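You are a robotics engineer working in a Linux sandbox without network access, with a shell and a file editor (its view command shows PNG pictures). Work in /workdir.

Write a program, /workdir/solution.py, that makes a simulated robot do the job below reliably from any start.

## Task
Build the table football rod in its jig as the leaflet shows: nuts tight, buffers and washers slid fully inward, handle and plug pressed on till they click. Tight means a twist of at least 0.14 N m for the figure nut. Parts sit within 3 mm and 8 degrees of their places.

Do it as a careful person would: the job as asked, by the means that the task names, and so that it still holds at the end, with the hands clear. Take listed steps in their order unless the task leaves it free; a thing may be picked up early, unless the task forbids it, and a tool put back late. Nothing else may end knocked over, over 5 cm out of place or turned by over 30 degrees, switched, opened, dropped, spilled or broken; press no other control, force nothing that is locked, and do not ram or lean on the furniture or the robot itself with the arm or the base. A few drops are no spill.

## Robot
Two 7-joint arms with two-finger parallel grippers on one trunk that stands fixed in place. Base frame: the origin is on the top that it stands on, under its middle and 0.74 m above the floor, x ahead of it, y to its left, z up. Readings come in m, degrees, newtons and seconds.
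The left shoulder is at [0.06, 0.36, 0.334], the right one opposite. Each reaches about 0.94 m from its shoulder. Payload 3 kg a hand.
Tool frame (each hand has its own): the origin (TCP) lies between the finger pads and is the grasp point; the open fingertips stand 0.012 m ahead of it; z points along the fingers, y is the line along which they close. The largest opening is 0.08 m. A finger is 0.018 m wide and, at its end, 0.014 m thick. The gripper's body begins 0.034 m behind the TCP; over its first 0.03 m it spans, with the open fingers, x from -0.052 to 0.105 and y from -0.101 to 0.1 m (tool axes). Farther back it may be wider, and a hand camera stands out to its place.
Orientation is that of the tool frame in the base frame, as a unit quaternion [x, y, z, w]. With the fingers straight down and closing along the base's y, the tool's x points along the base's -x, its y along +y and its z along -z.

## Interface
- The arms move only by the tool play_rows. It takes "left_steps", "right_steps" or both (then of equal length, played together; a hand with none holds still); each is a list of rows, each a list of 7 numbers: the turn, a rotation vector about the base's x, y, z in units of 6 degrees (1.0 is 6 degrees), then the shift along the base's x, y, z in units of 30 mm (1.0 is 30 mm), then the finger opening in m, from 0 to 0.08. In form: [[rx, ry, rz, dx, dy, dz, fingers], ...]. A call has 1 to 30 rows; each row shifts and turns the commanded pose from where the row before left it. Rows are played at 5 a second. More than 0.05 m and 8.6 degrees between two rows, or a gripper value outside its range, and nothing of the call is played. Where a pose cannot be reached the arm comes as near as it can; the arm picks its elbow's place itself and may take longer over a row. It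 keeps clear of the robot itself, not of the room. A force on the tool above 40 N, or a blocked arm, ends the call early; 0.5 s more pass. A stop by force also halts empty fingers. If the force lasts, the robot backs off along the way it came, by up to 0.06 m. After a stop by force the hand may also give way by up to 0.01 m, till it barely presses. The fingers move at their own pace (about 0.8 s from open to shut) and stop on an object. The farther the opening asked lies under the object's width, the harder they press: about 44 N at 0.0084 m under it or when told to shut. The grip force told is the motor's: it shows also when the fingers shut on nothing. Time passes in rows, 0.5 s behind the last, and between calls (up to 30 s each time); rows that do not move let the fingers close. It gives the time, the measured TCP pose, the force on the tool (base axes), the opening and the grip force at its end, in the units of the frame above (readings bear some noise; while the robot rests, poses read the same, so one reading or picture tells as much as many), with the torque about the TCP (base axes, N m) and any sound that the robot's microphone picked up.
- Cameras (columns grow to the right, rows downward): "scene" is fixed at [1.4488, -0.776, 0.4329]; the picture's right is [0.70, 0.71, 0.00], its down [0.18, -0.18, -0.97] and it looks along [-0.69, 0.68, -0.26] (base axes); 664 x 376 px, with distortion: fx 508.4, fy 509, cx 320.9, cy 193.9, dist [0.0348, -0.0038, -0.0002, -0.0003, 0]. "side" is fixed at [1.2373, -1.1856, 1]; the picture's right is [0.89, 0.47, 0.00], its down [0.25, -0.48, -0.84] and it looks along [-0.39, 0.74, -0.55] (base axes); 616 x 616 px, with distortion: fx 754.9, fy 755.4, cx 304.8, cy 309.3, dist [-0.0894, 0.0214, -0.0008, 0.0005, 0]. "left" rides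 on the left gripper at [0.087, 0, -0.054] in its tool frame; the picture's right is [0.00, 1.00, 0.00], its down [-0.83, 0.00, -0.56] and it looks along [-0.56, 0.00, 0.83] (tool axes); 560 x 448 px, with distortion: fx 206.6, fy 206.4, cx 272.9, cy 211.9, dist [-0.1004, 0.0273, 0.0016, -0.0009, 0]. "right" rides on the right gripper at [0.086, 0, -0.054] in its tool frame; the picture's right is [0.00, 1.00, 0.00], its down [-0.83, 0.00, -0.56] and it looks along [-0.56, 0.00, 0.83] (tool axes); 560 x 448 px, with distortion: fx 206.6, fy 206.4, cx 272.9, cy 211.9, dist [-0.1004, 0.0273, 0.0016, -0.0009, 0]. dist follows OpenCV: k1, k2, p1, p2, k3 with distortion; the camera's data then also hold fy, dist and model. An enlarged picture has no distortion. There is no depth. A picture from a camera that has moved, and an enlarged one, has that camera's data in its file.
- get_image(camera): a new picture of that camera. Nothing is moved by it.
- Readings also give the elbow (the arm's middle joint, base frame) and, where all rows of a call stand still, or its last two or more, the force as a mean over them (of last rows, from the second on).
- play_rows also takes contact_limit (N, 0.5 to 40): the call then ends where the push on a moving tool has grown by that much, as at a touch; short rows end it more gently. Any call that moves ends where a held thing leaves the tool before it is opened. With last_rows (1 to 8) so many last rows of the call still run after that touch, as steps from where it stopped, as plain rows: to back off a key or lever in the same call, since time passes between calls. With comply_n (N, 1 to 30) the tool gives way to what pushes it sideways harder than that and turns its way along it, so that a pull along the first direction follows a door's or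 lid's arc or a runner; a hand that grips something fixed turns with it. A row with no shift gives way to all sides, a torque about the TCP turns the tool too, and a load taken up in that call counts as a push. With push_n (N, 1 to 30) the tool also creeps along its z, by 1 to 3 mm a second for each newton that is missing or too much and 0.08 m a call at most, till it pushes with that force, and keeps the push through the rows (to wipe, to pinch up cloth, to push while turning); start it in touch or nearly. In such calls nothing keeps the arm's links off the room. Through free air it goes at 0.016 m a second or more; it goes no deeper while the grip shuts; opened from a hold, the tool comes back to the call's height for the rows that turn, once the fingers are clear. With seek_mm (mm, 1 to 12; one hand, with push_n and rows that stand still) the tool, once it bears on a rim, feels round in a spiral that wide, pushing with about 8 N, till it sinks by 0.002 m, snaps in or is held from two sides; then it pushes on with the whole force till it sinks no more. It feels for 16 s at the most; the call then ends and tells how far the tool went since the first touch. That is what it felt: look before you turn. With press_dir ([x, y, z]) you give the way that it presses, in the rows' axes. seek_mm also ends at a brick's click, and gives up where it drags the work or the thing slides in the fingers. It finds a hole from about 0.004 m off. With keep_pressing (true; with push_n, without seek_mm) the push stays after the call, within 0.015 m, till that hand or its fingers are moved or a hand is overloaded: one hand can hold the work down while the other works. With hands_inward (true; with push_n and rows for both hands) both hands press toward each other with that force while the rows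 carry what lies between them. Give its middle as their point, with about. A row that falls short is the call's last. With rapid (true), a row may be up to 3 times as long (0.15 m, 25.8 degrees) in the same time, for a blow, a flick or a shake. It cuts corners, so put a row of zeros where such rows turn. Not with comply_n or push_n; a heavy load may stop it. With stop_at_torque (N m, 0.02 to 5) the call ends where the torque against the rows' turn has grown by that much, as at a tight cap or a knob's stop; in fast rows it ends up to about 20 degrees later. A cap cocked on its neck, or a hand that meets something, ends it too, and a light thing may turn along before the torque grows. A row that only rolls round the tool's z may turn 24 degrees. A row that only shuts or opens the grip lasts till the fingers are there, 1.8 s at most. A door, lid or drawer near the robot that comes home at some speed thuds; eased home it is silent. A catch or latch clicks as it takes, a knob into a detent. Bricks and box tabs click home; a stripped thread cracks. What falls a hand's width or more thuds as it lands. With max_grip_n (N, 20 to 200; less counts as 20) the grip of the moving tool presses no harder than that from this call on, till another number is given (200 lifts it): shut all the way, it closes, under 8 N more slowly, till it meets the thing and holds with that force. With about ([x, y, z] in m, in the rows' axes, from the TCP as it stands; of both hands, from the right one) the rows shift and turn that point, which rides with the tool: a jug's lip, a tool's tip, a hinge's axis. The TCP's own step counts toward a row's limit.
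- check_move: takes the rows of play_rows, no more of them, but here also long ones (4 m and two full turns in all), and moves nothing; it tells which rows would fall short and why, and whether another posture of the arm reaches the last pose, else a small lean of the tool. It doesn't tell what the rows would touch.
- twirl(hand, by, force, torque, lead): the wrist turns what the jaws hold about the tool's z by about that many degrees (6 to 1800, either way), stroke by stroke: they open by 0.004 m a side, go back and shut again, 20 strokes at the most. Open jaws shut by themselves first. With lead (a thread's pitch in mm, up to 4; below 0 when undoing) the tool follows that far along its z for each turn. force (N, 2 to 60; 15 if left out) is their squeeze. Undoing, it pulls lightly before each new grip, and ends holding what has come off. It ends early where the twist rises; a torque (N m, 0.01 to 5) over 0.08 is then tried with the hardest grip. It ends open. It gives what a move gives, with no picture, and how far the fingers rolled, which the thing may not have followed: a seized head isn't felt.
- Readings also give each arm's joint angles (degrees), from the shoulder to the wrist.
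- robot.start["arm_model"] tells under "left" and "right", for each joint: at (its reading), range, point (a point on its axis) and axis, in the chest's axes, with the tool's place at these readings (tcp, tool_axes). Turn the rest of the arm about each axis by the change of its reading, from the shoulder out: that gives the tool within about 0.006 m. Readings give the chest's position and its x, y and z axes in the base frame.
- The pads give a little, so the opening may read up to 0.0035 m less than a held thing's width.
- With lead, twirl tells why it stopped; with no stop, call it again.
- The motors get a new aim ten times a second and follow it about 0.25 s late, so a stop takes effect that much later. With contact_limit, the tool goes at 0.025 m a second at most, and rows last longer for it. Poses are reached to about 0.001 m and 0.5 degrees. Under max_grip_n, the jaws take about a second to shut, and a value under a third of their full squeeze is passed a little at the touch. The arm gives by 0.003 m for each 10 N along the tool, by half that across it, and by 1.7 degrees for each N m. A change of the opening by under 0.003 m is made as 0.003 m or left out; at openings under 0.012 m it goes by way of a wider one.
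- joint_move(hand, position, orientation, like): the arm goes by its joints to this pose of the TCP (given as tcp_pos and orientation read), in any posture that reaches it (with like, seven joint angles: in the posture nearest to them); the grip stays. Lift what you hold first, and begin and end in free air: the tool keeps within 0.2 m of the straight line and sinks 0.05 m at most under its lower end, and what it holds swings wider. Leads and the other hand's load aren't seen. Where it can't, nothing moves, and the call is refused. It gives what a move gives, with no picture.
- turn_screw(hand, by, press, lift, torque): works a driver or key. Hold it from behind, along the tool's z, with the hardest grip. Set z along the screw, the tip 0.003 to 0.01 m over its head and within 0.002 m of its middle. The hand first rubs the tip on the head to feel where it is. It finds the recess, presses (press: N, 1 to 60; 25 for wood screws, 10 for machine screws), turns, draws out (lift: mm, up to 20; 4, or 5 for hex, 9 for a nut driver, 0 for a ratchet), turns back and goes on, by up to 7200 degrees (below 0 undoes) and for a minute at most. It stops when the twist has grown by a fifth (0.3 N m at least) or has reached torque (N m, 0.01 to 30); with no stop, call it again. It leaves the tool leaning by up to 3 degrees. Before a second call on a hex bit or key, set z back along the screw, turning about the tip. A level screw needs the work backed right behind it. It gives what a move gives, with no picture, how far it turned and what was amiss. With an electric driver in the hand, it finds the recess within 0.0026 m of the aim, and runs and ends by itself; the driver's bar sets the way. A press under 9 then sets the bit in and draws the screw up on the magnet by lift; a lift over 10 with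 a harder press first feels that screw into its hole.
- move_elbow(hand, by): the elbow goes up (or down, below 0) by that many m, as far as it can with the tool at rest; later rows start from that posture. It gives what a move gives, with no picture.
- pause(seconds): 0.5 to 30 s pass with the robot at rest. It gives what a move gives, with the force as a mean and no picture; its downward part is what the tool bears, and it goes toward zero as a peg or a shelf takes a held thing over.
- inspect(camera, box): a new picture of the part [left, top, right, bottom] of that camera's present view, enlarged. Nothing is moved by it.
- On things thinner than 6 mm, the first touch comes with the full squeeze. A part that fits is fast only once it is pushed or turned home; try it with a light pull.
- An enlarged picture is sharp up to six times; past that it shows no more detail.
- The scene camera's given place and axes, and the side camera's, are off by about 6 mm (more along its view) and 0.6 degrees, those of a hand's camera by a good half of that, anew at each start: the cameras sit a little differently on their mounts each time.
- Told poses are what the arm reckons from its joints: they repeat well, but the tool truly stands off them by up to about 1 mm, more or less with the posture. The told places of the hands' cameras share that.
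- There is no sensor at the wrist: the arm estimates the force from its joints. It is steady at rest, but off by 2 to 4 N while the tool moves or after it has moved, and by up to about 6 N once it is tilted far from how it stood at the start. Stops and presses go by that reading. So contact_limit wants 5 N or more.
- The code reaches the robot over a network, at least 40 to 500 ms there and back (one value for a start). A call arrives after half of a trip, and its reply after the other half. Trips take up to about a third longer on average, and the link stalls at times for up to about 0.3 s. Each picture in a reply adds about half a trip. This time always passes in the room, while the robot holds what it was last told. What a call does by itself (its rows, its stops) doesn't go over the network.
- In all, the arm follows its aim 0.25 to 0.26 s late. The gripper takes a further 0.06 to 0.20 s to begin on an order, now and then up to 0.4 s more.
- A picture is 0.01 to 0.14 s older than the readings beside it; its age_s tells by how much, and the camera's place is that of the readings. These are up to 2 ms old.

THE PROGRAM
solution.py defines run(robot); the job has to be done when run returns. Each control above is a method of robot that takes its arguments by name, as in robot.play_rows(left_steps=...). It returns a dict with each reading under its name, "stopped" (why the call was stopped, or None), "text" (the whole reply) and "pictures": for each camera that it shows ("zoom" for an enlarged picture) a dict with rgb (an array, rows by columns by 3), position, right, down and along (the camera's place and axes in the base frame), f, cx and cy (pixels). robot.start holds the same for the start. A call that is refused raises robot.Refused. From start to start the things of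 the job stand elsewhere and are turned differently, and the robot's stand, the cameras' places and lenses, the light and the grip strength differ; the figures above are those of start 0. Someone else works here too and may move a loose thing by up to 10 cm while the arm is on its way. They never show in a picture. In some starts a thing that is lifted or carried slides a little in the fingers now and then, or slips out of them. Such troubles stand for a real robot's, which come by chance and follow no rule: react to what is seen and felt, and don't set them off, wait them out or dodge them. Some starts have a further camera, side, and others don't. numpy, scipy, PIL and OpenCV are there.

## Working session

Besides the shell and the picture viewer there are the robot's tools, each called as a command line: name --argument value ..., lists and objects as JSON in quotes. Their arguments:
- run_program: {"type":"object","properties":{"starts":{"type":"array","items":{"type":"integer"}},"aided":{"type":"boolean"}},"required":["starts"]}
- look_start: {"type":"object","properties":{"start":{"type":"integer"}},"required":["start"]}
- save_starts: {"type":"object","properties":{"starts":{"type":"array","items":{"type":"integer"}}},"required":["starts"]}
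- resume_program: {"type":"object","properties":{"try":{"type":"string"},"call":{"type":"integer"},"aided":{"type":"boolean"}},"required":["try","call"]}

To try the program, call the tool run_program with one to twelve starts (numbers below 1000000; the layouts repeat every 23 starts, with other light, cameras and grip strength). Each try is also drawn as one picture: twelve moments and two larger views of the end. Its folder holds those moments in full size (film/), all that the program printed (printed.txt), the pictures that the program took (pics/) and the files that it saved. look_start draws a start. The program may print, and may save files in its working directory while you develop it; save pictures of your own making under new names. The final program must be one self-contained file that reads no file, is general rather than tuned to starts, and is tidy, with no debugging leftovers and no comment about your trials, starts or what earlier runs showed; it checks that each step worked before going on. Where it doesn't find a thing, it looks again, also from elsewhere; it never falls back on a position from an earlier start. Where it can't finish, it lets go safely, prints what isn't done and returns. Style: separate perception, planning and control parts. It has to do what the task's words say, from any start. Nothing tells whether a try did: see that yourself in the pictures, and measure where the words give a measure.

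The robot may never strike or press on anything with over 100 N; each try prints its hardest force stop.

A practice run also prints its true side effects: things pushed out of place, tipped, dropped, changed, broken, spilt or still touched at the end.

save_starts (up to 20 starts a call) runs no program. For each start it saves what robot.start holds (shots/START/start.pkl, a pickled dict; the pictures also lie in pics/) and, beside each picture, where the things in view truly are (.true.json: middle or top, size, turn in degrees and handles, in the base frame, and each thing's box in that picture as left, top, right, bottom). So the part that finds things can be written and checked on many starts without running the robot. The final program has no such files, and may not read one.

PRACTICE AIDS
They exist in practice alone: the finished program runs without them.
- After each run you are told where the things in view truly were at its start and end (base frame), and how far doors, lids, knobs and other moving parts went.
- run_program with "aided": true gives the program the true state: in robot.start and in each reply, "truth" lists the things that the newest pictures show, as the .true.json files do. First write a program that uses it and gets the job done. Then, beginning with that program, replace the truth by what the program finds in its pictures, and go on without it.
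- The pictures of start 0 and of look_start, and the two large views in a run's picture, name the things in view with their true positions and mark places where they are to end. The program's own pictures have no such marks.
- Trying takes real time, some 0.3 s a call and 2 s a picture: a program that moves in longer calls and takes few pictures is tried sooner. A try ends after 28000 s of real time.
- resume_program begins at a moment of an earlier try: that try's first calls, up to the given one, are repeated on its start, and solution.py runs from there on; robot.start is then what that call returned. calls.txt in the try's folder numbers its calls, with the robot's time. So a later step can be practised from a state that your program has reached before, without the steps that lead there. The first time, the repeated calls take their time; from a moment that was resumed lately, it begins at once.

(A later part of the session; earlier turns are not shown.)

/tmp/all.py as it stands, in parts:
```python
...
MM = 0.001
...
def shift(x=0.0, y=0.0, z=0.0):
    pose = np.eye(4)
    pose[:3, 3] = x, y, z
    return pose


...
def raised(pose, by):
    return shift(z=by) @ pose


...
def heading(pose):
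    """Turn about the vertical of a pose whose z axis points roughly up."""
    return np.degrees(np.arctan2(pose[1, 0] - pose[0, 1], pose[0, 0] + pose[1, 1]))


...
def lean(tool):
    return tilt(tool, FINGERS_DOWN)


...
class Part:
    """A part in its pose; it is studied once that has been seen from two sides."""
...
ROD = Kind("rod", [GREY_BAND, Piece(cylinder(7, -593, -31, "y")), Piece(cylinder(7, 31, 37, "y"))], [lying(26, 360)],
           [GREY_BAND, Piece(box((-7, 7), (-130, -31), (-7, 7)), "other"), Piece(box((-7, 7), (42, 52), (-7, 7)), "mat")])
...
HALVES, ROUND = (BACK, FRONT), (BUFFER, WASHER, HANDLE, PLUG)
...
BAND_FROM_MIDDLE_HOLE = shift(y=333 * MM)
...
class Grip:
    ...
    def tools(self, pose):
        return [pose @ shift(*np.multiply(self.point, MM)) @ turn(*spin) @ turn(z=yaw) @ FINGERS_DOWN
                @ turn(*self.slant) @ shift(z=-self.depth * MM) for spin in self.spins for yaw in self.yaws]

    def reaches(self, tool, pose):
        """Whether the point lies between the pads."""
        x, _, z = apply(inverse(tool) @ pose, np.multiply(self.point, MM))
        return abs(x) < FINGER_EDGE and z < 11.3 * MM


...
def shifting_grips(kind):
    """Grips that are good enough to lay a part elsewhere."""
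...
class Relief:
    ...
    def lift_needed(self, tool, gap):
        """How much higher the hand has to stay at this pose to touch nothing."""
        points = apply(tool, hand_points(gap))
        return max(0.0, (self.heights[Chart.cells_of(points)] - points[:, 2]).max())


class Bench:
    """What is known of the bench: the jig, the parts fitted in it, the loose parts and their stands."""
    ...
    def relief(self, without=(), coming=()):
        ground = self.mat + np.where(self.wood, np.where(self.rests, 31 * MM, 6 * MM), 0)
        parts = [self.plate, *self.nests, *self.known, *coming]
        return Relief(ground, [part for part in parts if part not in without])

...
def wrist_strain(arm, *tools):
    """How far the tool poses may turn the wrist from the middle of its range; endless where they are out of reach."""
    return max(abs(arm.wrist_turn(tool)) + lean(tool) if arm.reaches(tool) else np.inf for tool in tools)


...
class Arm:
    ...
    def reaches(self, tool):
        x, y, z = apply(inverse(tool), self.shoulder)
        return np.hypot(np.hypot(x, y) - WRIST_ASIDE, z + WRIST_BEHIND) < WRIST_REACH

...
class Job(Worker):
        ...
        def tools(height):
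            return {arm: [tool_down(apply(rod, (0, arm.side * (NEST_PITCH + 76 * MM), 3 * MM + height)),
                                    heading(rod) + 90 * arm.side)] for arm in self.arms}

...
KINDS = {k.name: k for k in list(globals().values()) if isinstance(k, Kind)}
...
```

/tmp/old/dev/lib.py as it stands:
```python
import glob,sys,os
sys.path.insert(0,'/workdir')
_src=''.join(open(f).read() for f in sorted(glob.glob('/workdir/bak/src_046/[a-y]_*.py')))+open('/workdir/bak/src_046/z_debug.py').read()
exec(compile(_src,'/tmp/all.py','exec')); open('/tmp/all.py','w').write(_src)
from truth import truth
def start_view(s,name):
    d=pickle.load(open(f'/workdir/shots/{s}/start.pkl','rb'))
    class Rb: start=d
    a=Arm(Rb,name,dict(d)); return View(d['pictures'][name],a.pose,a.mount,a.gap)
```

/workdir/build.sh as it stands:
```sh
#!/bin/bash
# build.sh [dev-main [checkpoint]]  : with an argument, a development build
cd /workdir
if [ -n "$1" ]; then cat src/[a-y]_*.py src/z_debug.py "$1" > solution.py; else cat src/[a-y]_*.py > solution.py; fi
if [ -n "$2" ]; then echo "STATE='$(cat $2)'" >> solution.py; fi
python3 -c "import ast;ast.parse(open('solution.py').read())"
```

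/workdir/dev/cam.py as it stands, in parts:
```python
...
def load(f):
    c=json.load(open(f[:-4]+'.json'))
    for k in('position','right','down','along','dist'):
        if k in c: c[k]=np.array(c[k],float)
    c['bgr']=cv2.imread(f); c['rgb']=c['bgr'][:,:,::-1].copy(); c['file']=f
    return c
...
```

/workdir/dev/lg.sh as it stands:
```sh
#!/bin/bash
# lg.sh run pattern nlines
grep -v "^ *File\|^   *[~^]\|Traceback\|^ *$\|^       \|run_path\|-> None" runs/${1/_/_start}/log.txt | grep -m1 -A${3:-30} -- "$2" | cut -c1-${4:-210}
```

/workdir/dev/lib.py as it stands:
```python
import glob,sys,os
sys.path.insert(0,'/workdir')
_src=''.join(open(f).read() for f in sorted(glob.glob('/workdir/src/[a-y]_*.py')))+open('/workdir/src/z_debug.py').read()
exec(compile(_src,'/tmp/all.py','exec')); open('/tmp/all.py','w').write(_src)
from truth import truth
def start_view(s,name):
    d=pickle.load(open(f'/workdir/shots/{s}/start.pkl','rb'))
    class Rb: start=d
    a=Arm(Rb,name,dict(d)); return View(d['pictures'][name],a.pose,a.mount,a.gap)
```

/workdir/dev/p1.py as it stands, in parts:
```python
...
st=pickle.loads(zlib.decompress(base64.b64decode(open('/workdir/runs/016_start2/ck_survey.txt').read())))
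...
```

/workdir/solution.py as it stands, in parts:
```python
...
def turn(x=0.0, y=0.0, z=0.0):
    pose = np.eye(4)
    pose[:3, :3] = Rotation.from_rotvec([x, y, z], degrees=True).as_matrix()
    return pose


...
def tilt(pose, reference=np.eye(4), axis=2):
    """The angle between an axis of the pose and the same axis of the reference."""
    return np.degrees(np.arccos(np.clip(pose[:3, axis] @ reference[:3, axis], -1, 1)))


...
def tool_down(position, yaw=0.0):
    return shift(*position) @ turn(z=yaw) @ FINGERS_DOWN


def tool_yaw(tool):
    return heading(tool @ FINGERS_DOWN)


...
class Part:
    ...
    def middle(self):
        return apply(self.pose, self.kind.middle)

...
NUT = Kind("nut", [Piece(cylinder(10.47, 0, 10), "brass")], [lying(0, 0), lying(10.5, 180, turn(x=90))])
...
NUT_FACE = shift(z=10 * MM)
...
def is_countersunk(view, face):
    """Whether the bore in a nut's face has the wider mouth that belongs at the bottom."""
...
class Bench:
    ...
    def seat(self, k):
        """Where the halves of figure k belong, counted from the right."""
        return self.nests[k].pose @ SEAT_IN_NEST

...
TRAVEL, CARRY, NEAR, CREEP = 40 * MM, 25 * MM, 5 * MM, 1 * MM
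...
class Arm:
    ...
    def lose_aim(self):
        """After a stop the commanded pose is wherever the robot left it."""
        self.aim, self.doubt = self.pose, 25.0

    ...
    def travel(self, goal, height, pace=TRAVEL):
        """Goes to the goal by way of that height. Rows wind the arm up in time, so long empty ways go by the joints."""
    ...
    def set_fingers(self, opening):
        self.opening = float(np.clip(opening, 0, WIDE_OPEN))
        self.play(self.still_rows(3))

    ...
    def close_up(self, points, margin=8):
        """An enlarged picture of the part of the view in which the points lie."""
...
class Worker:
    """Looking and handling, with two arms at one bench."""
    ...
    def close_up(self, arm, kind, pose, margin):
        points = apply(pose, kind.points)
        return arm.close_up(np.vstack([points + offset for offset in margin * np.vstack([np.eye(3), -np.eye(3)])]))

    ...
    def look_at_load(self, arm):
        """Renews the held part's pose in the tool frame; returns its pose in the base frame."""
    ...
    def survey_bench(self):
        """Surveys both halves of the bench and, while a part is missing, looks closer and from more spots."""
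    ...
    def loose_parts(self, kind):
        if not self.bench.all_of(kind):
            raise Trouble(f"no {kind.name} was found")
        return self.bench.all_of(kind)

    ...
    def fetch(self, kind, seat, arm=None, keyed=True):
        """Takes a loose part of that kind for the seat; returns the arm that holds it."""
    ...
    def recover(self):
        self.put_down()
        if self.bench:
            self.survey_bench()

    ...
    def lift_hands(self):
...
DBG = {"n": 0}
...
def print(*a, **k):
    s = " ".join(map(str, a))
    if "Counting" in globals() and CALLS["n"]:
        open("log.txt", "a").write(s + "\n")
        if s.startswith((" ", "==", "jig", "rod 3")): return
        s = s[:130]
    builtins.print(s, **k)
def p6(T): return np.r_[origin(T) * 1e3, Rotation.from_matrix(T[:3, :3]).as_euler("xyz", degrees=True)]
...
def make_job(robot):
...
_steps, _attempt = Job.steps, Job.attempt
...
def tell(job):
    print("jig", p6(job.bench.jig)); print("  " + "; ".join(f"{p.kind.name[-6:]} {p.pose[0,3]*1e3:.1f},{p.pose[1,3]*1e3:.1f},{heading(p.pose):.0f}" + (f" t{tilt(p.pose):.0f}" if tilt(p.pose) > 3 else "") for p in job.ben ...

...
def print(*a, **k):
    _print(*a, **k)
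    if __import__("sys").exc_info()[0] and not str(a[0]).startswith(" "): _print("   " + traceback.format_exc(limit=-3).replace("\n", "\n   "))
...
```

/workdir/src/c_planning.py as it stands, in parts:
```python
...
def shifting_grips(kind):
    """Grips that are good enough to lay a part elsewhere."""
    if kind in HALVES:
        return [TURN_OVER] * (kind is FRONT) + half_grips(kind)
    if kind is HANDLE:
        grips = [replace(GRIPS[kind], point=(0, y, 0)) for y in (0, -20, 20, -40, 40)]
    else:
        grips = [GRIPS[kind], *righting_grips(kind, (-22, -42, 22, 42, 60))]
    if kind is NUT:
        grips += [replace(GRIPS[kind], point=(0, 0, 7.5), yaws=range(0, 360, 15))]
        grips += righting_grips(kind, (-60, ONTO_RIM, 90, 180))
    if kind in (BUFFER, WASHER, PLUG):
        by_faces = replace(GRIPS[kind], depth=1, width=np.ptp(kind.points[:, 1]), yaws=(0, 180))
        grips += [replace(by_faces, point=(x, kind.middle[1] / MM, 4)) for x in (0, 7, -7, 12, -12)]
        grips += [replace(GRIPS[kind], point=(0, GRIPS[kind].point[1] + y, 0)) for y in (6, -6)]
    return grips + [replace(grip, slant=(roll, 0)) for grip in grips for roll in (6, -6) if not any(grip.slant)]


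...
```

```bash
cd /workdir && dev/lg.sh 048_146 "" 60 220
```

```text
   closer nut [426.63 -91.31   8.19   0.     0.     0.  ] -> [ 429.82  -77.36   31.36 -178.52    0.    -76.2 ] share 0.88 5.0s v206 fit162
jig [456.19  -5.17  40.19   0.     0.    -0.12]
  handle 650.9,427.7,-0; plug 595.7,79.6,0 t3; nut 659.9,109.3,0; buffer 581.7,443.1,-0; washer 578.9,373.5,-0; buffer 651.7,-314.3,0; washer 578.9,-314.6,0; nut 660.4,62.3,0; nut 429.8,-77.4,-76 t179
== nut 1 (call 445 t 797.9 v206 fit162)
   [447 play_rows t=811.4] stopped in row 21 (right hand): touch; 
   feel right at [419.3 -31.4  43.1] short [-0.04 -0.17 -2.94] F [0.  0.  1.2] STOP
   feel right at [389.5 -31.6  43. ] short [-0.2  0.2 -1.4] F [ 2.3 -0.4  2.3] 
   closer nut [ 414.82  -77.36   31.36 -178.52    0.    -76.2 ] -> [395.22 -79.68  19.03  90.28   0.   -80.93] share 0.69 3.9s v208 fit163
   closer nut [660.39  62.32   8.19   0.    -0.     0.  ] -> [660.64  59.33   8.19   0.    -0.     0.  ] share 0.66 4.1s v211 fit165
   confirm nut [659.69  60.76   8.22   0.01  -0.    -0.  ] False share 0.66 fit165
   not taken
   confirm nut [659.57  60.95   8.22   0.01  -0.     0.  ] True share 0.69 fit166
   feel right at [659.8  61.   22.5] short [-0.23 -0.05  0.22] F [-0.9 -0.6  0.8] 
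   took nut (0, 0, 5) slant (0, 0) tool [ 659.57   60.96   37.7  -180.      0.01  -90.  ] lean 0 held [  -0.      0.     14.5  -180.      0.     90.01] gap 19.9
   measure figure [ 455.06 -154.51   54.46    0.     -0.03   -0.09] d [ 0.19  0.65  0.27  0.   -0.03  0.04] share 1.00 fit167
   feel right at [ 455.1 -154.6   99.3] short [-0.04  0.09 -0.34] F [ 0.3 -0.3  0.3] 
   load [ 455.07 -154.57   85.59   -1.24   -0.1  -179.92] held [  0.01   0.03  13.71 178.92   0.1   90.  ] gap 19.9 F [ 0.3 -0.3  0.3] share 0.24 fit173
   feel right at [ 454.9 -154.5   87. ] short [0.17 0.25 0.47] F [-0.9 -0.4 -1.3] 
   load [ 454.87 -155.28   73.7    -0.39   -0.07 -179.92] held [  0.48   0.03  13.31 178.31   0.07  90.  ] gap 19.9 F [-0.9 -0.4 -1.3] share 0.86 fit174
== tightening nut 1 (call 485 t 886.8 v215 fit174)
   measure nut [ 455.04 -155.56   73.8     0.22   -0.05    0.01] d [ 0.17 -0.4   1.61  0.22 -0.05  0.01] share 0.79 fit175
   [488 twirl t=953.7] fingers rolled: 1100.0 | strokes: 7
   measure nut [ 455.1  -154.94   71.4     0.03   -0.      0.05] d [ 0.06  0.62 -2.4  -0.2   0.05  0.03] share 0.89 fit176
   [491 twirl t=1017.6] fingers rolled: 900.0 | strokes: 6
   measure nut [ 455.2  -154.61   69.38   -0.09    0.      0.05] d [ 0.1   0.33 -2.02 -0.11  0.    0.01] share 0.91 fit177
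   [494 twirl t=1052.0] fingers rolled: 185.0 | strokes: 4 | stopped: the twist at the wrist rose to the torque asked for
   measure nut [ 454.67 -154.77   68.99    0.03   -0.02    0.07] d [-0.53 -0.16 -0.39  0.11 -0.02  0.01] share 0.89 fit178
   [497 twirl t=1065.3] fingers rolled: 2.0 | strokes: 2 | stopped: the twist at the wrist rose to the torque asked for
   measure nut [ 454.7  -154.89   69.01    0.12    0.02    0.1 ] d [ 0.02 -0.12  0.03  0.09  0.04  0.04] share 0.88 fit179
The rod is built.
```

```bash
cd /workdir && cat > dev/nutloop.py <<'EOF'
def run(robot):
    job = make_job(robot)
    job.left.readings.update({k: v for k, v in robot.start.items() if k != "pictures"})
    for arm in job.arms: arm.lose_aim(); arm.load = None; arm.opening = min(arm.gap, .08)
    rng = np.random.default_rng(SEED); bench = job.bench
    _loose = Worker.loose_parts
    def loose(self, kind):
        L = _loose(self, kind)
        away = [p for p in L if not (abs(p.middle[0] - .66) < .006 and min(abs(p.middle[1] - y) for y in (.01, .06, .11)) < .006)]
        return away or L
    Worker.loose_parts = loose
    job.lift_hands(); job.survey_bench(); tell(job)
    for trial in range(TRIALS):
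        got = []
        def step():
            arm = job.fetch(NUT, bench.seat(1), keyed=False); job.look_at_load(arm); got.append(arm)
            v = job.close_up(arm, NUT, arm.pose @ arm.load.pose, .006)
            print("HELD", trial, "sunk", is_countersunk(v, arm.pose @ arm.load.pose @ NUT_FACE), "v", DBG["n"], "t", arm.readings["t"])
        if not _attempt(job, f"trial {trial}", step): print("FAILED", trial); break
        arm = got[-1]; x, y = (rng.uniform(.42, .51), rng.choice([-.08, .07]) + rng.uniform(-.04, .04)) if rng.uniform() < .6 else (rng.uniform(.54, .62), rng.uniform(-.15, .02))
        arm.travel(tool_down((x, y, .115), tool_yaw(arm.aim)) @ turn(y=rng.uniform(0, 35)), .115, CARRY)
        arm.set_fingers(.035); print(f"drop at {x:.3f} {y:.3f}")
        job.recover()
        print("now", [(p6(p.pose)[:3].round().tolist(), round(tilt(p.pose))) for p in job.loose_parts(NUT)])
EOF
./build.sh dev/nutloop.py runs/048_start146/ck_485.txt 2>/dev/null; ls runs/048_start146/ck*; tail -3 runs/048_start146/calls.txt; head -3 runs/048_start146/calls.txt; ./build.sh dev/nutloop.py runs/047_start146/ck_419.txt && echo "SEED, TRIALS = 1, 7" >> solution.py
```

```text
runs/048_start146/ck_445.txt
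runs/048_start146/ck_485.txt
532 1071.8 s play_rows
533 1074.3 s joint_move
534 1075.9 s play_rows
1 2.2 s play_rows
2 4.2 s play_rows
3 4.4 s get_image
```

resume_program --try "047_start146" --call 449

```text
start 146: the program ran to its end; ended at 1175 s after 252 calls; force stops 0; side effects: none; picture: runs/049_start146/film.png
truly, at the start (base frame, m): figure back middle [0.62, -0.225, 0.028], turned 90.0 degrees; figure front middle [0.62, 0.165, 0.016], turned 90.0 degrees; figure back middle [0.62, -0.155, 0.028], turned 90.0 degrees; figure front middle [0.627, 0.236, 0.016], turned -79.0 degrees; figure back middle [0.62, -0.085, 0.028], turned 90.0 degrees; figure front middle [0.46, 0.222, 0.016], turned 104.0 degrees; football rod middle [0.361, 0.065, 0.035], turned 180.0 degrees; rod buffer middle [0.651, -0.315, 0.022], turned 180.0 degrees; rod washer middle [0.578, -0.315, 0.022], turned 0.0 degrees; rod buffer middle [0.581, 0.445, 0.022], turned 180.0 degrees; rod washer middle [0.578, 0.375, 0.022], turned 0.0 degrees; figure nut middle [0.66, 0.01, 0.014], turned 90.0 degrees; figure nut middle [0.66, 0.06, 0.014], turned 90.0 degrees; figure nut middle [0.66, 0.11, 0.014], turned 90.0 degrees; rod handle middle [0.651, 0.43, 0.025], turned 180.0 degrees; handle plug middle [0.596, 0.081, 0.022], turned -124.0 degrees
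truly, at the end (base frame, m): figure back middle [0.473, -0.155, 0.06], turned 90.0 degrees; figure front middle [0.473, -0.155, 0.062], turned 90.0 degrees; figure back middle [0.473, -0.005, 0.06], turned 90.0 degrees; figure front middle [0.473, -0.006, 0.062], turned 90.0 degrees; figure back middle [0.473, 0.145, 0.06], turned 90.0 degrees; figure front middle [0.473, 0.145, 0.062], turned 90.0 degrees; football rod middle [0.455, 0.05, 0.055], turned 0.0 degrees; rod buffer middle [0.651, -0.315, 0.022], turned 180.0 degrees; rod washer middle [0.578, -0.315, 0.022], turned 0.0 degrees; rod buffer middle [0.581, 0.445, 0.022], turned 180.0 degrees; rod washer middle [0.578, 0.375, 0.022], turned 0.0 degrees; figure nut middle [0.578, -0.078, 0.019], turned 153.0 degrees; figure nut middle [0.66, 0.06, 0.014], turned 90.0 degrees; figure nut middle [0.66, 0.11, 0.014], turned 90.0 degrees; rod handle middle [0.651, 0.43, 0.025], turned 180.0 degrees; handle plug middle [0.596, 0.081, 0.022], turned -130.0 degrees
HELD 0 sunk False v 252 t 1014.1
drop at 0.506 -0.044
now [([576.0, -81.0, 19.0], 90)]
trial 1: no nut can be gripped
trial 1: no nut can be gripped
trial 1: no nut can be gripped
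trial 1: no nut can be gripped
trial 1: no nut can be gripped
trial 1: no nut can be gripped
FAILED 1
```

```bash
cd /workdir && dev/lg.sh 049_146 "" 48 220 | grep -v "^  handle\|^jig"
```

```text
  candidate washer [579.93 374.  ] -> washer 0.59 fit 175
   closer nut [419.31 -70.91  18.69  90.     0.    90.  ] -> [ 430.16  -77.44   31.2  -177.47    0.    -17.15] share 0.83 5.3s v245 fit191
  plug 596.8,78.5,-0 t4; nut 661.0,108.2,0; nut 661.0,58.4,0; handle 651.7,429.0,-0; buffer 582.4,444.3,-0; washer 580.8,374.6,24; buffer 651.2,-314.2,0; washer 580.4,-318.4,1; nut 430.2,-77.4,-17 t177
   [520 play_rows t=953.6] stopped in row 21 (right hand): touch; 
   feel right at [419.2 -29.8  42.9] short [-0.54 -0.08 -2.79] F [ 0.5 -1.2  1.4] STOP
   feel right at [389.8 -30.1  43.1] short [-0.6  0.3 -1.7] F [ 2.1 -0.7  2.8] 
   closer nut [ 415.16  -77.44   31.2  -177.47    0.    -17.15] -> [395.65 -79.42  19.01  90.25  -0.   -81.84] share 0.61 5.5s v247 fit192
   [529 play_rows t=982.2] stopped in row 21 (right hand): touch; 
   feel right at [391.1 -33.4  40.6] short [-0.44  0.27 -2.67] F [-0.1  0.5  0.1] STOP
   feel right at [368.1 -14.1  41.2] short [ 0.02 -0.02 -2.1 ] F [-1.9 -0.9  6.4] 
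   closer nut [384.16 -69.78  19.01  90.25  -0.   -81.84] -> [ 373.41  -75.65    9.22    2.95    0.   -104.73] share 0.88 5.5s v249 fit193
   confirm nut [ 373.47  -76.17    9.24    2.95   -0.   -104.73] True share 0.77 fit194
   feel right at [372.5 -75.5  23.9] short [ 0.25 -0.48 -0.18] F [-0.6  0.   0.2] 
   took nut (0, 0, 5) slant (0, 0) tool [372.75 -75.95  38.73 180.    -2.95 -14.72] lean 3 held [  0.    -0.    14.5  180.     0.    90.38] gap 19.9
   load [ 374.03  -76.26   24.92    0.4     0.01 -105.33] held [  0.52   0.06  14.32 177.74   0.01  90.38] gap 19.9 F [-0.1  0.  -0.5] share 1.00 fit195
HELD 0 sunk False v 252 t 1014.1
drop at 0.506 -0.044
  plug 595.9,79.2,0; nut 660.2,108.9,0; handle 651.1,427.7,-0; buffer 581.9,443.0,-0; washer 579.0,373.3,-0; buffer 652.0,-314.8,0; washer 579.2,-315.0,0; nut 660.6,61.8,0; nut 575.9,-81.4,153 t90
now [([576.0, -81.0, 19.0], 90)]
trial 1: no nut can be gripped
  plug 596.1,79.7,0; nut 660.2,109.5,0; handle 651.4,428.4,-0; buffer 582.1,443.6,-0; washer 579.3,373.8,-0; buffer 651.6,-314.9,0; washer 578.8,-315.2,0; nut 575.7,-81.5,153 t90; nut 660.4,61.5,0
trial 1: no nut can be gripped
  plug 596.1,78.6,0 t3; nut 660.3,108.4,0; handle 651.3,427.3,-0; buffer 582.2,442.5,-0; washer 579.3,372.8,-0; buffer 651.9,-314.0,0; washer 579.0,-314.2,0; nut 575.7,-80.6,153 t90; nut 660.5,62.7,-0
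trial 1: no nut can be gripped
  plug 595.7,79.5,0; nut 659.9,109.2,0; handle 651.2,428.1,-0; buffer 581.9,443.5,-0; washer 579.2,373.6,-0; buffer 651.5,-314.8,0; washer 578.7,-315.1,0; nut 575.6,-81.5,153 t90; nut 660.4,61.4,0
trial 1: no nut can be gripped
  plug 596.0,79.2,0 t3; nut 660.2,109.0,0; handle 651.0,427.8,-0; buffer 581.8,443.1,0; washer 579.0,373.3,-0; buffer 651.5,-314.3,0; washer 578.9,-314.5,0; nut 575.7,-81.4,153 t90; nut 660.2,61.5,0
trial 1: no nut can be gripped
  plug 596.0,79.4,0; nut 660.3,109.1,-0; handle 651.4,428.1,-0; buffer 582.3,443.3,-0; washer 579.4,373.7,-0; buffer 651.4,-314.1,0; washer 578.7,-314.3,0; nut 575.5,-80.8,153 t90; nut 660.2,62.4,0
trial 1: no nut can be gripped
FAILED 1
```

```bash
cd /workdir/dev && cat > t_.py <<'EOF'
exec(open('/workdir/dev/p1.py').read().split('ims=[]')[0])
def P(x,y,z,r,p,h):
    T=shift(x*MM,y*MM,z*MM); T[:3,:3]=Rotation.from_euler('xyz',[r,p,h],degrees=True).as_matrix(); return T
b=Bench(st['jig']); b.on_mat,b.wood=st['on_mat'],st['wood']
b.loose=[Part(KINDS[n],p) for n,p in st['loose'] if n not in('figure front','figure back','rod')]
b.fitted=[Part(K,b.seat(k)) for k in range(3) for K in HALVES]+[Part(ROD,b.seat(1)@BAND_FROM_MIDDLE_HOLE)]
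for T in P(575.9,-81.4,19,90,0,153),P(575.9,-81.4,19,90,0,153)@NUT_FACE@turn(x=180):
  p=Part(NUT,T); b.loose.append(p); rel=b.relief(); builtins.print(heading(T))
  for g in shifting_grips(NUT):
    for t in g.tools(T):
        if lean(t)<50 and lean(t)%1<1e-3 or lean(t)<1: l=rel.lift_needed(t,.035); builtins.print(g.slant,round(lean(t)),round(tool_yaw(t)),round(l*1e3,1),round(wrist_strain(R,t)),g.reaches(raised(t,l),T))
  b.loose.pop()
EOF
python3 t_.py; grep -n "candidate nut\|closer nut" ../runs/049_start146/log.txt | tail -3;  grep -A12 "drop at" ../runs/049_start146/log.txt | cut -c1-150
```

```text
153.0
(0, 42) 48 -117 34.1 217 False
(0, 60) 30 -117 22.0 199 False
(0, -134) 44 63 72.7 55 False
(0, 90) 0 -117 5.2 169 True
(0, 90) 45 -117 36.5 215 False
153.0
(0, -42) 48 -117 20.8 217 False
(0, 42) 48 63 82.8 59 False
(0, 60) 30 63 44.4 41 False
(0, -60) 30 -117 2.4 199 True
(0, -134) 44 -117 31.3 213 False
(0, 90) 45 63 36.5 55 False
(0, 90) 0 63 5.2 11 True
25:   closer nut [419.31 -70.91  18.69  90.     0.    90.  ] -> [ 430.16  -77.44   31.2  -177.47    0.    -17.15] share 0.83 5.3s v245 fit191
31:   closer nut [ 415.16  -77.44   31.2  -177.47    0.    -17.15] -> [395.65 -79.42  19.01  90.25  -0.   -81.84] share 0.61 5.5s v247 fit192
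35:   closer nut [384.16 -69.78  19.01  90.25  -0.   -81.84] -> [ 373.41  -75.65    9.22    2.95    0.   -104.73] share 0.88 5.5s v249 fit193
drop at 0.506 -0.044
  candidate washer [701.01 429.15] -> None 0.02 fit 202
  candidate washer [ 701.01 -152.18] -> None 0.12 fit 207
jig [456.19  -5.17  40.19   0.     0.    -0.12]
  plug 595.9,79.2,0; nut 660.2,108.9,0; handle 651.1,427.7,-0; buffer 581.9,443.0,-0; washer 579.0,373.3,-0; buffer 652.0,-314.8,0; washer 579.2,-315.
now [([576.0, -81.0, 19.0], 90)]
trial 1: no nut can be gripped
   Traceback (most recent call last):
     File "solution.py", line 1792, in attempt
       step()
       ~~~~^^
     File "solution.py", line 2225, in step
       arm = job.fetch(NUT, bench.seat(1), keyed=False); job.look_at_load(arm); got.append(arm)
```

```bash
cd /workdir && sed -i 's/(-60, ONTO_RIM, 90, 180)/(-60, ONTO_RIM, 90, -90, 180)/' src/c_planning.py && ./build.sh dev/nutloop.py runs/047_start146/ck_419.txt && echo "SEED, TRIALS = 1, 9" >> solution.py
```

```text
(no output)
```

resume_program --try "047_start146" --call 449

```text
start 146: the program ran to its end; ended at 1311 s after 274 calls; force stops 0; side effects: none; picture: runs/050_start146/film.png
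truly, at the start (base frame, m): figure back middle [0.62, -0.225, 0.028], turned 90.0 degrees; figure front middle [0.62, 0.165, 0.016], turned 90.0 degrees; figure back middle [0.62, -0.155, 0.028], turned 90.0 degrees; figure front middle [0.627, 0.236, 0.016], turned -79.0 degrees; figure back middle [0.62, -0.085, 0.028], turned 90.0 degrees; figure front middle [0.46, 0.222, 0.016], turned 104.0 degrees; football rod middle [0.361, 0.065, 0.035], turned 180.0 degrees; rod buffer middle [0.651, -0.315, 0.022], turned 180.0 degrees; rod washer middle [0.578, -0.315, 0.022], turned 0.0 degrees; rod buffer middle [0.581, 0.445, 0.022], turned 180.0 degrees; rod washer middle [0.578, 0.375, 0.022], turned 0.0 degrees; figure nut middle [0.66, 0.01, 0.014], turned 90.0 degrees; figure nut middle [0.66, 0.06, 0.014], turned 90.0 degrees; figure nut middle [0.66, 0.11, 0.014], turned 90.0 degrees; rod handle middle [0.651, 0.43, 0.025], turned 180.0 degrees; handle plug middle [0.596, 0.081, 0.022], turned -124.0 degrees
truly, at the end (base frame, m): figure back middle [0.473, -0.155, 0.06], turned 90.0 degrees; figure front middle [0.473, -0.155, 0.062], turned 90.0 degrees; figure back middle [0.473, -0.005, 0.06], turned 90.0 degrees; figure front middle [0.473, -0.006, 0.062], turned 90.0 degrees; figure back middle [0.473, 0.145, 0.06], turned 90.0 degrees; figure front middle [0.473, 0.145, 0.062], turned 90.0 degrees; football rod middle [0.455, 0.05, 0.055], turned 0.0 degrees; rod buffer middle [0.651, -0.315, 0.022], turned 180.0 degrees; rod washer middle [0.578, -0.315, 0.022], turned 0.0 degrees; rod buffer middle [0.581, 0.445, 0.022], turned 180.0 degrees; rod washer middle [0.578, 0.375, 0.022], turned 0.0 degrees; figure nut middle [0.253, -0.041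, 0.005], turned 98.0 degrees; figure nut middle [0.66, 0.06, 0.014], turned 90.0 degrees; figure nut middle [0.66, 0.11, 0.014], turned 90.0 degrees; rod handle middle [0.651, 0.43, 0.025], turned 180.0 degrees; handle plug middle [0.596, 0.081, 0.022], turned -131.0 degrees
trial 0: a move was stopped: stopped in row 1 (right hand): the arm was blocked; the commanded pose is now the measured one
HELD 0 sunk False v 231 t 952.1
drop at 0.506 -0.044
now [([449.0, -86.0, 29.0], 90)]
trial 1: the right arm fell short of its goal
trial 1: the right arm fell short of its goal
trial 1: the right arm fell short of its goal
trial 1: the right arm fell short of its goal
trial 1: the right arm fell short of its goal
trial 1: the right arm fell short of its goal
FAILED 1
```

```bash
cd /workdir && dev/lg.sh 050_146 "" 44 220 | grep -v "^  handle\|^  plug\|^jig"; grep -B12 -m1 "arm was blocked" runs/050_start146/log.txt | head -0; grep -A12 -m1 "^trial 0: a move" runs/050_start146/log.txt | grep "File\|    [a-z]" | cut -c1-150
```

```text
   closer nut [426.63 -91.31   8.19   0.     0.     0.  ] -> [ 429.48  -77.27   30.9  -172.81    0.    -74.91] share 0.82 5.3s v206 fit162
   feel right at [482.3 -87.2  43. ] short [ 0.17 -0.19 -2.34] F [-1.7 -0.4  5.5] 
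   feel right at [456.3 -77.   42.9] short [-2.06 -0.17 -3.7 ] F [ 3.3 -1.2  8.5] 
   closer nut [ 415.39  -72.14   30.9  -172.81    0.    -74.91] -> [386.62 -70.44  19.01  89.59  -0.    94.96] share 0.78 5.1s v208 fit163
   [456 play_rows t=839.5] stopped in row 21 (right hand): touch; 
   feel right at [ 392.2 -116.5   40.5] short [-0.22 -0.48 -2.47] F [-1.2  0.7  1.6] STOP
   feel right at [ 363.7 -106.4   39.1] short [ 0.31  0.16 -0.1 ] F [ 0.9 -0.5  0.4] 
   closer nut [372.52 -65.31  19.01  89.59  -0.    94.96] -> [ 375.59  -68.89    9.01    2.45    0.   -117.16] share 0.92 5.6s v210 fit164
   confirm nut [ 376.39  -69.18    8.99    2.43    0.   -117.16] True share 0.78 fit165
   feel right at [375.  -69.6  24.5] short [-0.17  0.18 -0.49] F [ 1.7 -1.6  4.7] 
   took nut (0, 0, 5) slant (0, -22) tool [ 374.8   -69.39   38.98 -178.12   23.71 -161.43] lean 24 held [   4.62    0.21   14.38 -158.      0.     90.  ] gap 19.9
   [470 play_rows t=874.7] the right forearm leant on something, up to 9 N
   load [343.86 -88.33  47.98   0.87  -0.68  90.21] held [   4.56    0.17   14.48 -156.87    0.67   90.29] gap 19.9 F [ 1.1 -0.4  1.4] share 0.92 fit166
   [473 play_rows t=879.5] stopped in row 12 (right hand): touch; 
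   feel right at [342.2 -87.5  24.3] short [ 0.31 -0.48 -0.84] F [-0.5 -0.5  0.4] STOP
   [477 play_rows t=888.3] the right forearm leant on something, up to 28 N | stopped in row 1 (right hand): the arm was blocked; the commanded pose is now the measured one
trial 0: a move was stopped: stopped in row 1 (right hand): the arm was blocked; the commanded pose is now the measured one
   [478 play_rows t=889.8] the right forearm leant on something, up to 17 N
   [479 play_rows t=892.2] the right forearm leant on something, up to 16 N
   closer nut [342.69 -86.99   8.19  -0.    -0.    -0.  ] -> [ 343.12  -87.86    9.77    1.15    0.   -111.2 ] share 0.86 5.4s v228 fit179
   confirm nut [343.23 -86.74   8.22   0.     0.    -0.  ] False share 0.86 fit179
   not taken
   confirm nut [ 343.02  -87.84    9.76    1.14   -0.   -111.2 ] True share 0.84 fit180
   feel right at [342.5 -87.5  24.4] short [ 0.25 -0.24 -0.14] F [-0.1 -0.9  0.5] 
   took nut (0, 0, 5) slant (0, 0) tool [ 342.76  -87.77   39.27 -178.86    0.   -111.2 ] lean 1 held [  0.    0.   14.5 180.    0.   90.4] gap 19.6
   load [342.55 -88.04  24.32   0.26   0.89 158.56] held [   0.27    0.14   14.78 -179.84    0.29   90.41] gap 19.6 F [ 0.   0.  -2.7] share 0.99 fit181
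HELD 0 sunk False v 231 t 952.1
drop at 0.506 -0.044
  candidate washer [579.94 374.  ] -> washer 0.61 fit 207
  candidate washer [ 577.94 -315.95] -> washer 0.62 fit 216
   closer handle [627.2  432.99  24.19   0.     0.   157.5 ] -> [651.71 429.83  23.38  -0.15   0.    -0.18] share 0.71 0.9s v305 fit235
   closer nut [440.16 -97.37  18.69  90.     0.   105.  ] -> [448.74 -85.52  29.24 -90.08   0.   101.8 ] share 0.64 6.1s v307 fit236
  buffer 651.5,-314.4,0; washer 579.6,-314.1,24; plug 595.8,79.1,0 t4; nut 660.1,109.0,-0; nut 660.2,59.1,-0; buffer 580.7,442.6,-0; washer 578.1,373.1,-0; handle 651.7,429.8,-0; nut 448.7,-85.5,102 t90
now [([449.0, -86.0, 29.0], 90)]
   [666 play_rows t=1254.3] stopped in row 21 (right hand): touch; 
   feel right at [485.5 -86.3  52.2] short [ 0.33 -0.24 -4.02] F [0.1 0.1 1.1] STOP
   feel right at [456.8 -86.6  52.4] short [-1.3  0.3 -1.7] F [2.9 0.6 4.6] 
   closer nut [433.74 -85.52  29.24 -90.08   0.   101.8 ] -> [407.96 -88.07  31.29  89.31   0.   101.68] share 0.77 6.7s v309 fit237
   confirm nut [417.98 -86.22  31.39 -90.69  -0.    99.63] False share 0.58 fit238
   not taken
     File "solution.py", line 1288, in swing
       self.move(at_height(self.aim, SWING_HEIGHT), settle=0)
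     File "solution.py", line 1283, in move
       move({self: goals}, pace, settle)
     File "solution.py", line 1386, in move
       raise Trouble(f"a move was stopped: {stopped}")
```

View /workdir/runs/050_start146/film.png

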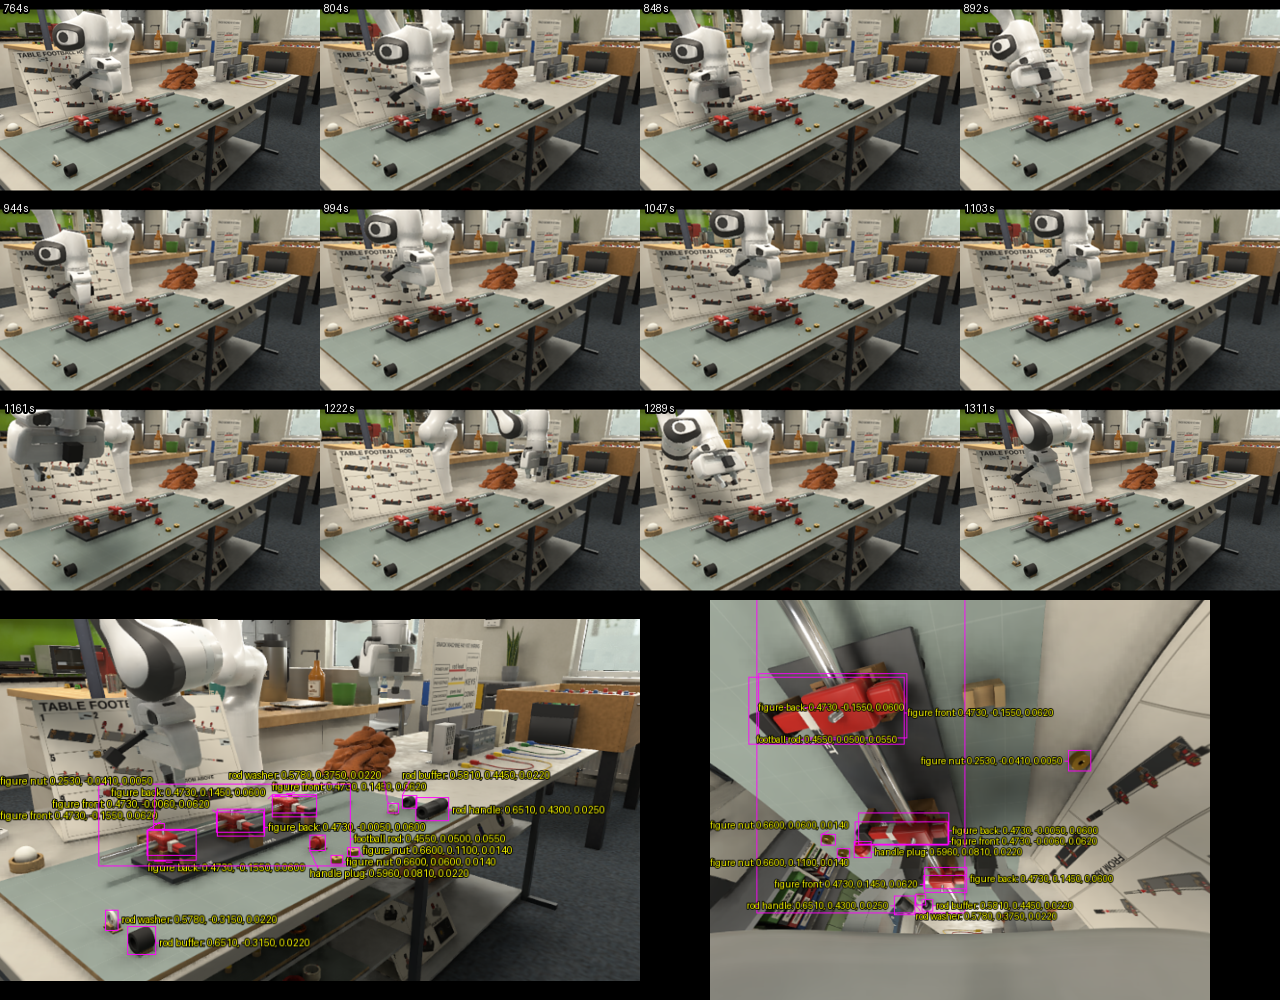

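```bash
cd /workdir && tail -22 runs/050_start146/joints.txt | cut -c1-100; grep -A400 "^   not taken" runs/050_start146/log.txt | tail -75 | grep -v "^  *[~^]\|Traceback\|run_path" | cut -c1-260 | head -36
```

```text
668 play_rows 1259.4 R [ 21  22  11 139 -12  19 -47] [457 -87  52] e[ 235 -274  596] L [-24 -18   2 
669 play_rows 1262.2 R [ 20  17  13 141  -9  23 -49] [455 -86  86] e[ 211 -285  613] L [-24 -18   2 
670 play_rows 1266.3 R [ 28   4   8 145  -1  31  37] [435 -88 154] e[ 145 -302  644] L [-24 -18   2 
672 play_rows 1270.3 R [ 23   4  13 144  -2  32 -52] [430 -81 154] e[ 146 -302  644] L [-24 -18   2 
674 play_rows 1283.7 R [ -46   57   73  156 -140   67  119] [410 -88  79] e[ 311 -506  484] L [-24 -
676 play_rows 1285.5 R [ -60   64   92  160 -127   71  105] [410 -88 170] e[ 273 -563  475] L [-24 -
677 joint_move 1288.9 R [-44 -19  81 161 -35  -6  67] [411 -87 170] e[  52 -240  638] L [-24 -18   2
678 play_rows 1290.9 R [-78 -39 119 157 -29 -26  74] [411 -87  71] e[  83 -121  555] L [-24 -18   2 
680 play_rows 1292.2 R [-80 -41 121 156 -29 -28  73] [411 -87  63] e[  87 -113  546] L [-24 -18   2 
681 play_rows 1295.2 R [-83 -47 125 154 -27 -32  75] [411 -87  36] e[ 93 -91 516] L [-24 -18   2 146
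682 play_rows 1296.8 R [-83 -47 125 154 -27 -32  75] [411 -88  36] e[ 94 -91 516] L [-24 -18   2 146
683 play_rows 1298.9 R [-81 -44 123 156 -28 -30  74] [411 -88  51] e[  91 -102  532] L [-24 -18   2 
684 play_rows 1302.8 R [-131  -26  163  119 -158  -33  117] [398 -82 110] e[ 217 -216  582] L [-24 -
685 play_rows 1303.8 R [-131  -26  163  119 -158  -33  117] [397 -82 110] e[ 217 -216  582] L [-24 -
686 play_rows 1304.9 R [-131  -26  164  119 -158  -33  116] [397 -82 110] e[ 217 -217  582] L [-24 -
687 play_rows 1306.4 R [-131  -26  164  119 -158  -33  116] [397 -82 110] e[ 217 -216  582] L [-24 -
688 play_rows 1307.2 R [-131  -26  163  119 -158  -33  117] [396 -83 112] e[ 216 -217  583] L [-24 -
689 play_rows 1308.0 R [-130  -24  162  120 -158  -33  117] [395 -83 120] e[ 209 -221  589] L [-24 -
690 play_rows 1308.9 R [-129  -24  162  120 -158  -33  117] [395 -83 124] e[ 207 -221  591] L [-24 -
691 play_rows 1309.7 R [-129  -23  161  121 -158  -33  117] [394 -84 129] e[ 203 -225  594] L [-24 -
692 play_rows 1310.5 R [-128  -22  161  122 -158  -33  117] [393 -85 137] e[ 198 -230  600] L [-24 -
693 play_rows 1311.3 R [-128  -21  160  122 -158  -33  117] [392 -86 141] e[ 195 -232  603] L [-24 -
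     File "solution.py", line 1283, in move
       move({self: goals}, pace, settle)
     File "solution.py", line 1390, in move
       raise Trouble(f"the {arm.name} arm fell short of its goal")
   
   [686 play_rows t=1304.9] right hand out of reach, approached as far as the arm can: row 1 (row 1: joint 3, 6, 7 at its end (1 is at the shoulder); short by 0.001 m and 7.0 degrees)
   [688 play_rows t=1307.2] right hand out of reach, approached as far as the arm can: row 1 (row 1: joint 3, 6, 7 at its end (1 is at the shoulder); short by 0.008 m and 0.0 degrees)
   [689 play_rows t=1308.0] right hand out of reach, approached as far as the arm can: row 1 (row 1: joint 3, 6, 7 at its end (1 is at the shoulder); short by 0.021 m and 1.0 degrees)
trial 1: the right arm fell short of its goal
     File "solution.py", line 1288, in swing
       self.move(at_height(self.aim, SWING_HEIGHT), settle=0)
     File "solution.py", line 1283, in move
       move({self: goals}, pace, settle)
     File "solution.py", line 1390, in move
       raise Trouble(f"the {arm.name} arm fell short of its goal")
   
   [690 play_rows t=1308.9] right hand out of reach, approached as far as the arm can: row 1 (row 1: joint 3, 6, 7 at its end (1 is at the shoulder); short by 0.021 m and 0.0 degrees)
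trial 1: the right arm fell short of its goal
     File "solution.py", line 1288, in swing
       self.move(at_height(self.aim, SWING_HEIGHT), settle=0)
     File "solution.py", line 1283, in move
       move({self: goals}, pace, settle)
     File "solution.py", line 1390, in move
       raise Trouble(f"the {arm.name} arm fell short of its goal")
   
   [691 play_rows t=1309.7] right hand out of reach, approached as far as the arm can: row 1 (row 1: joint 3, 6, 7 at its end (1 is at the shoulder); short by 0.018 m and 0.0 degrees)
trial 1: the right arm fell short of its goal
     File "solution.py", line 1288, in swing
       self.move(at_height(self.aim, SWING_HEIGHT), settle=0)
     File "solution.py", line 1283, in move
       move({self: goals}, pace, settle)
     File "solution.py", line 1390, in move
       raise Trouble(f"the {arm.name} arm fell short of its goal")
   
   [692 play_rows t=1310.5] right hand out of reach, approached as far as the arm can: row 1 (row 1: joint 3, 6, 7 at its end (1 is at the shoulder); short by 0.012 m and 1.0 degrees)
trial 1: the right arm fell short of its goal
```

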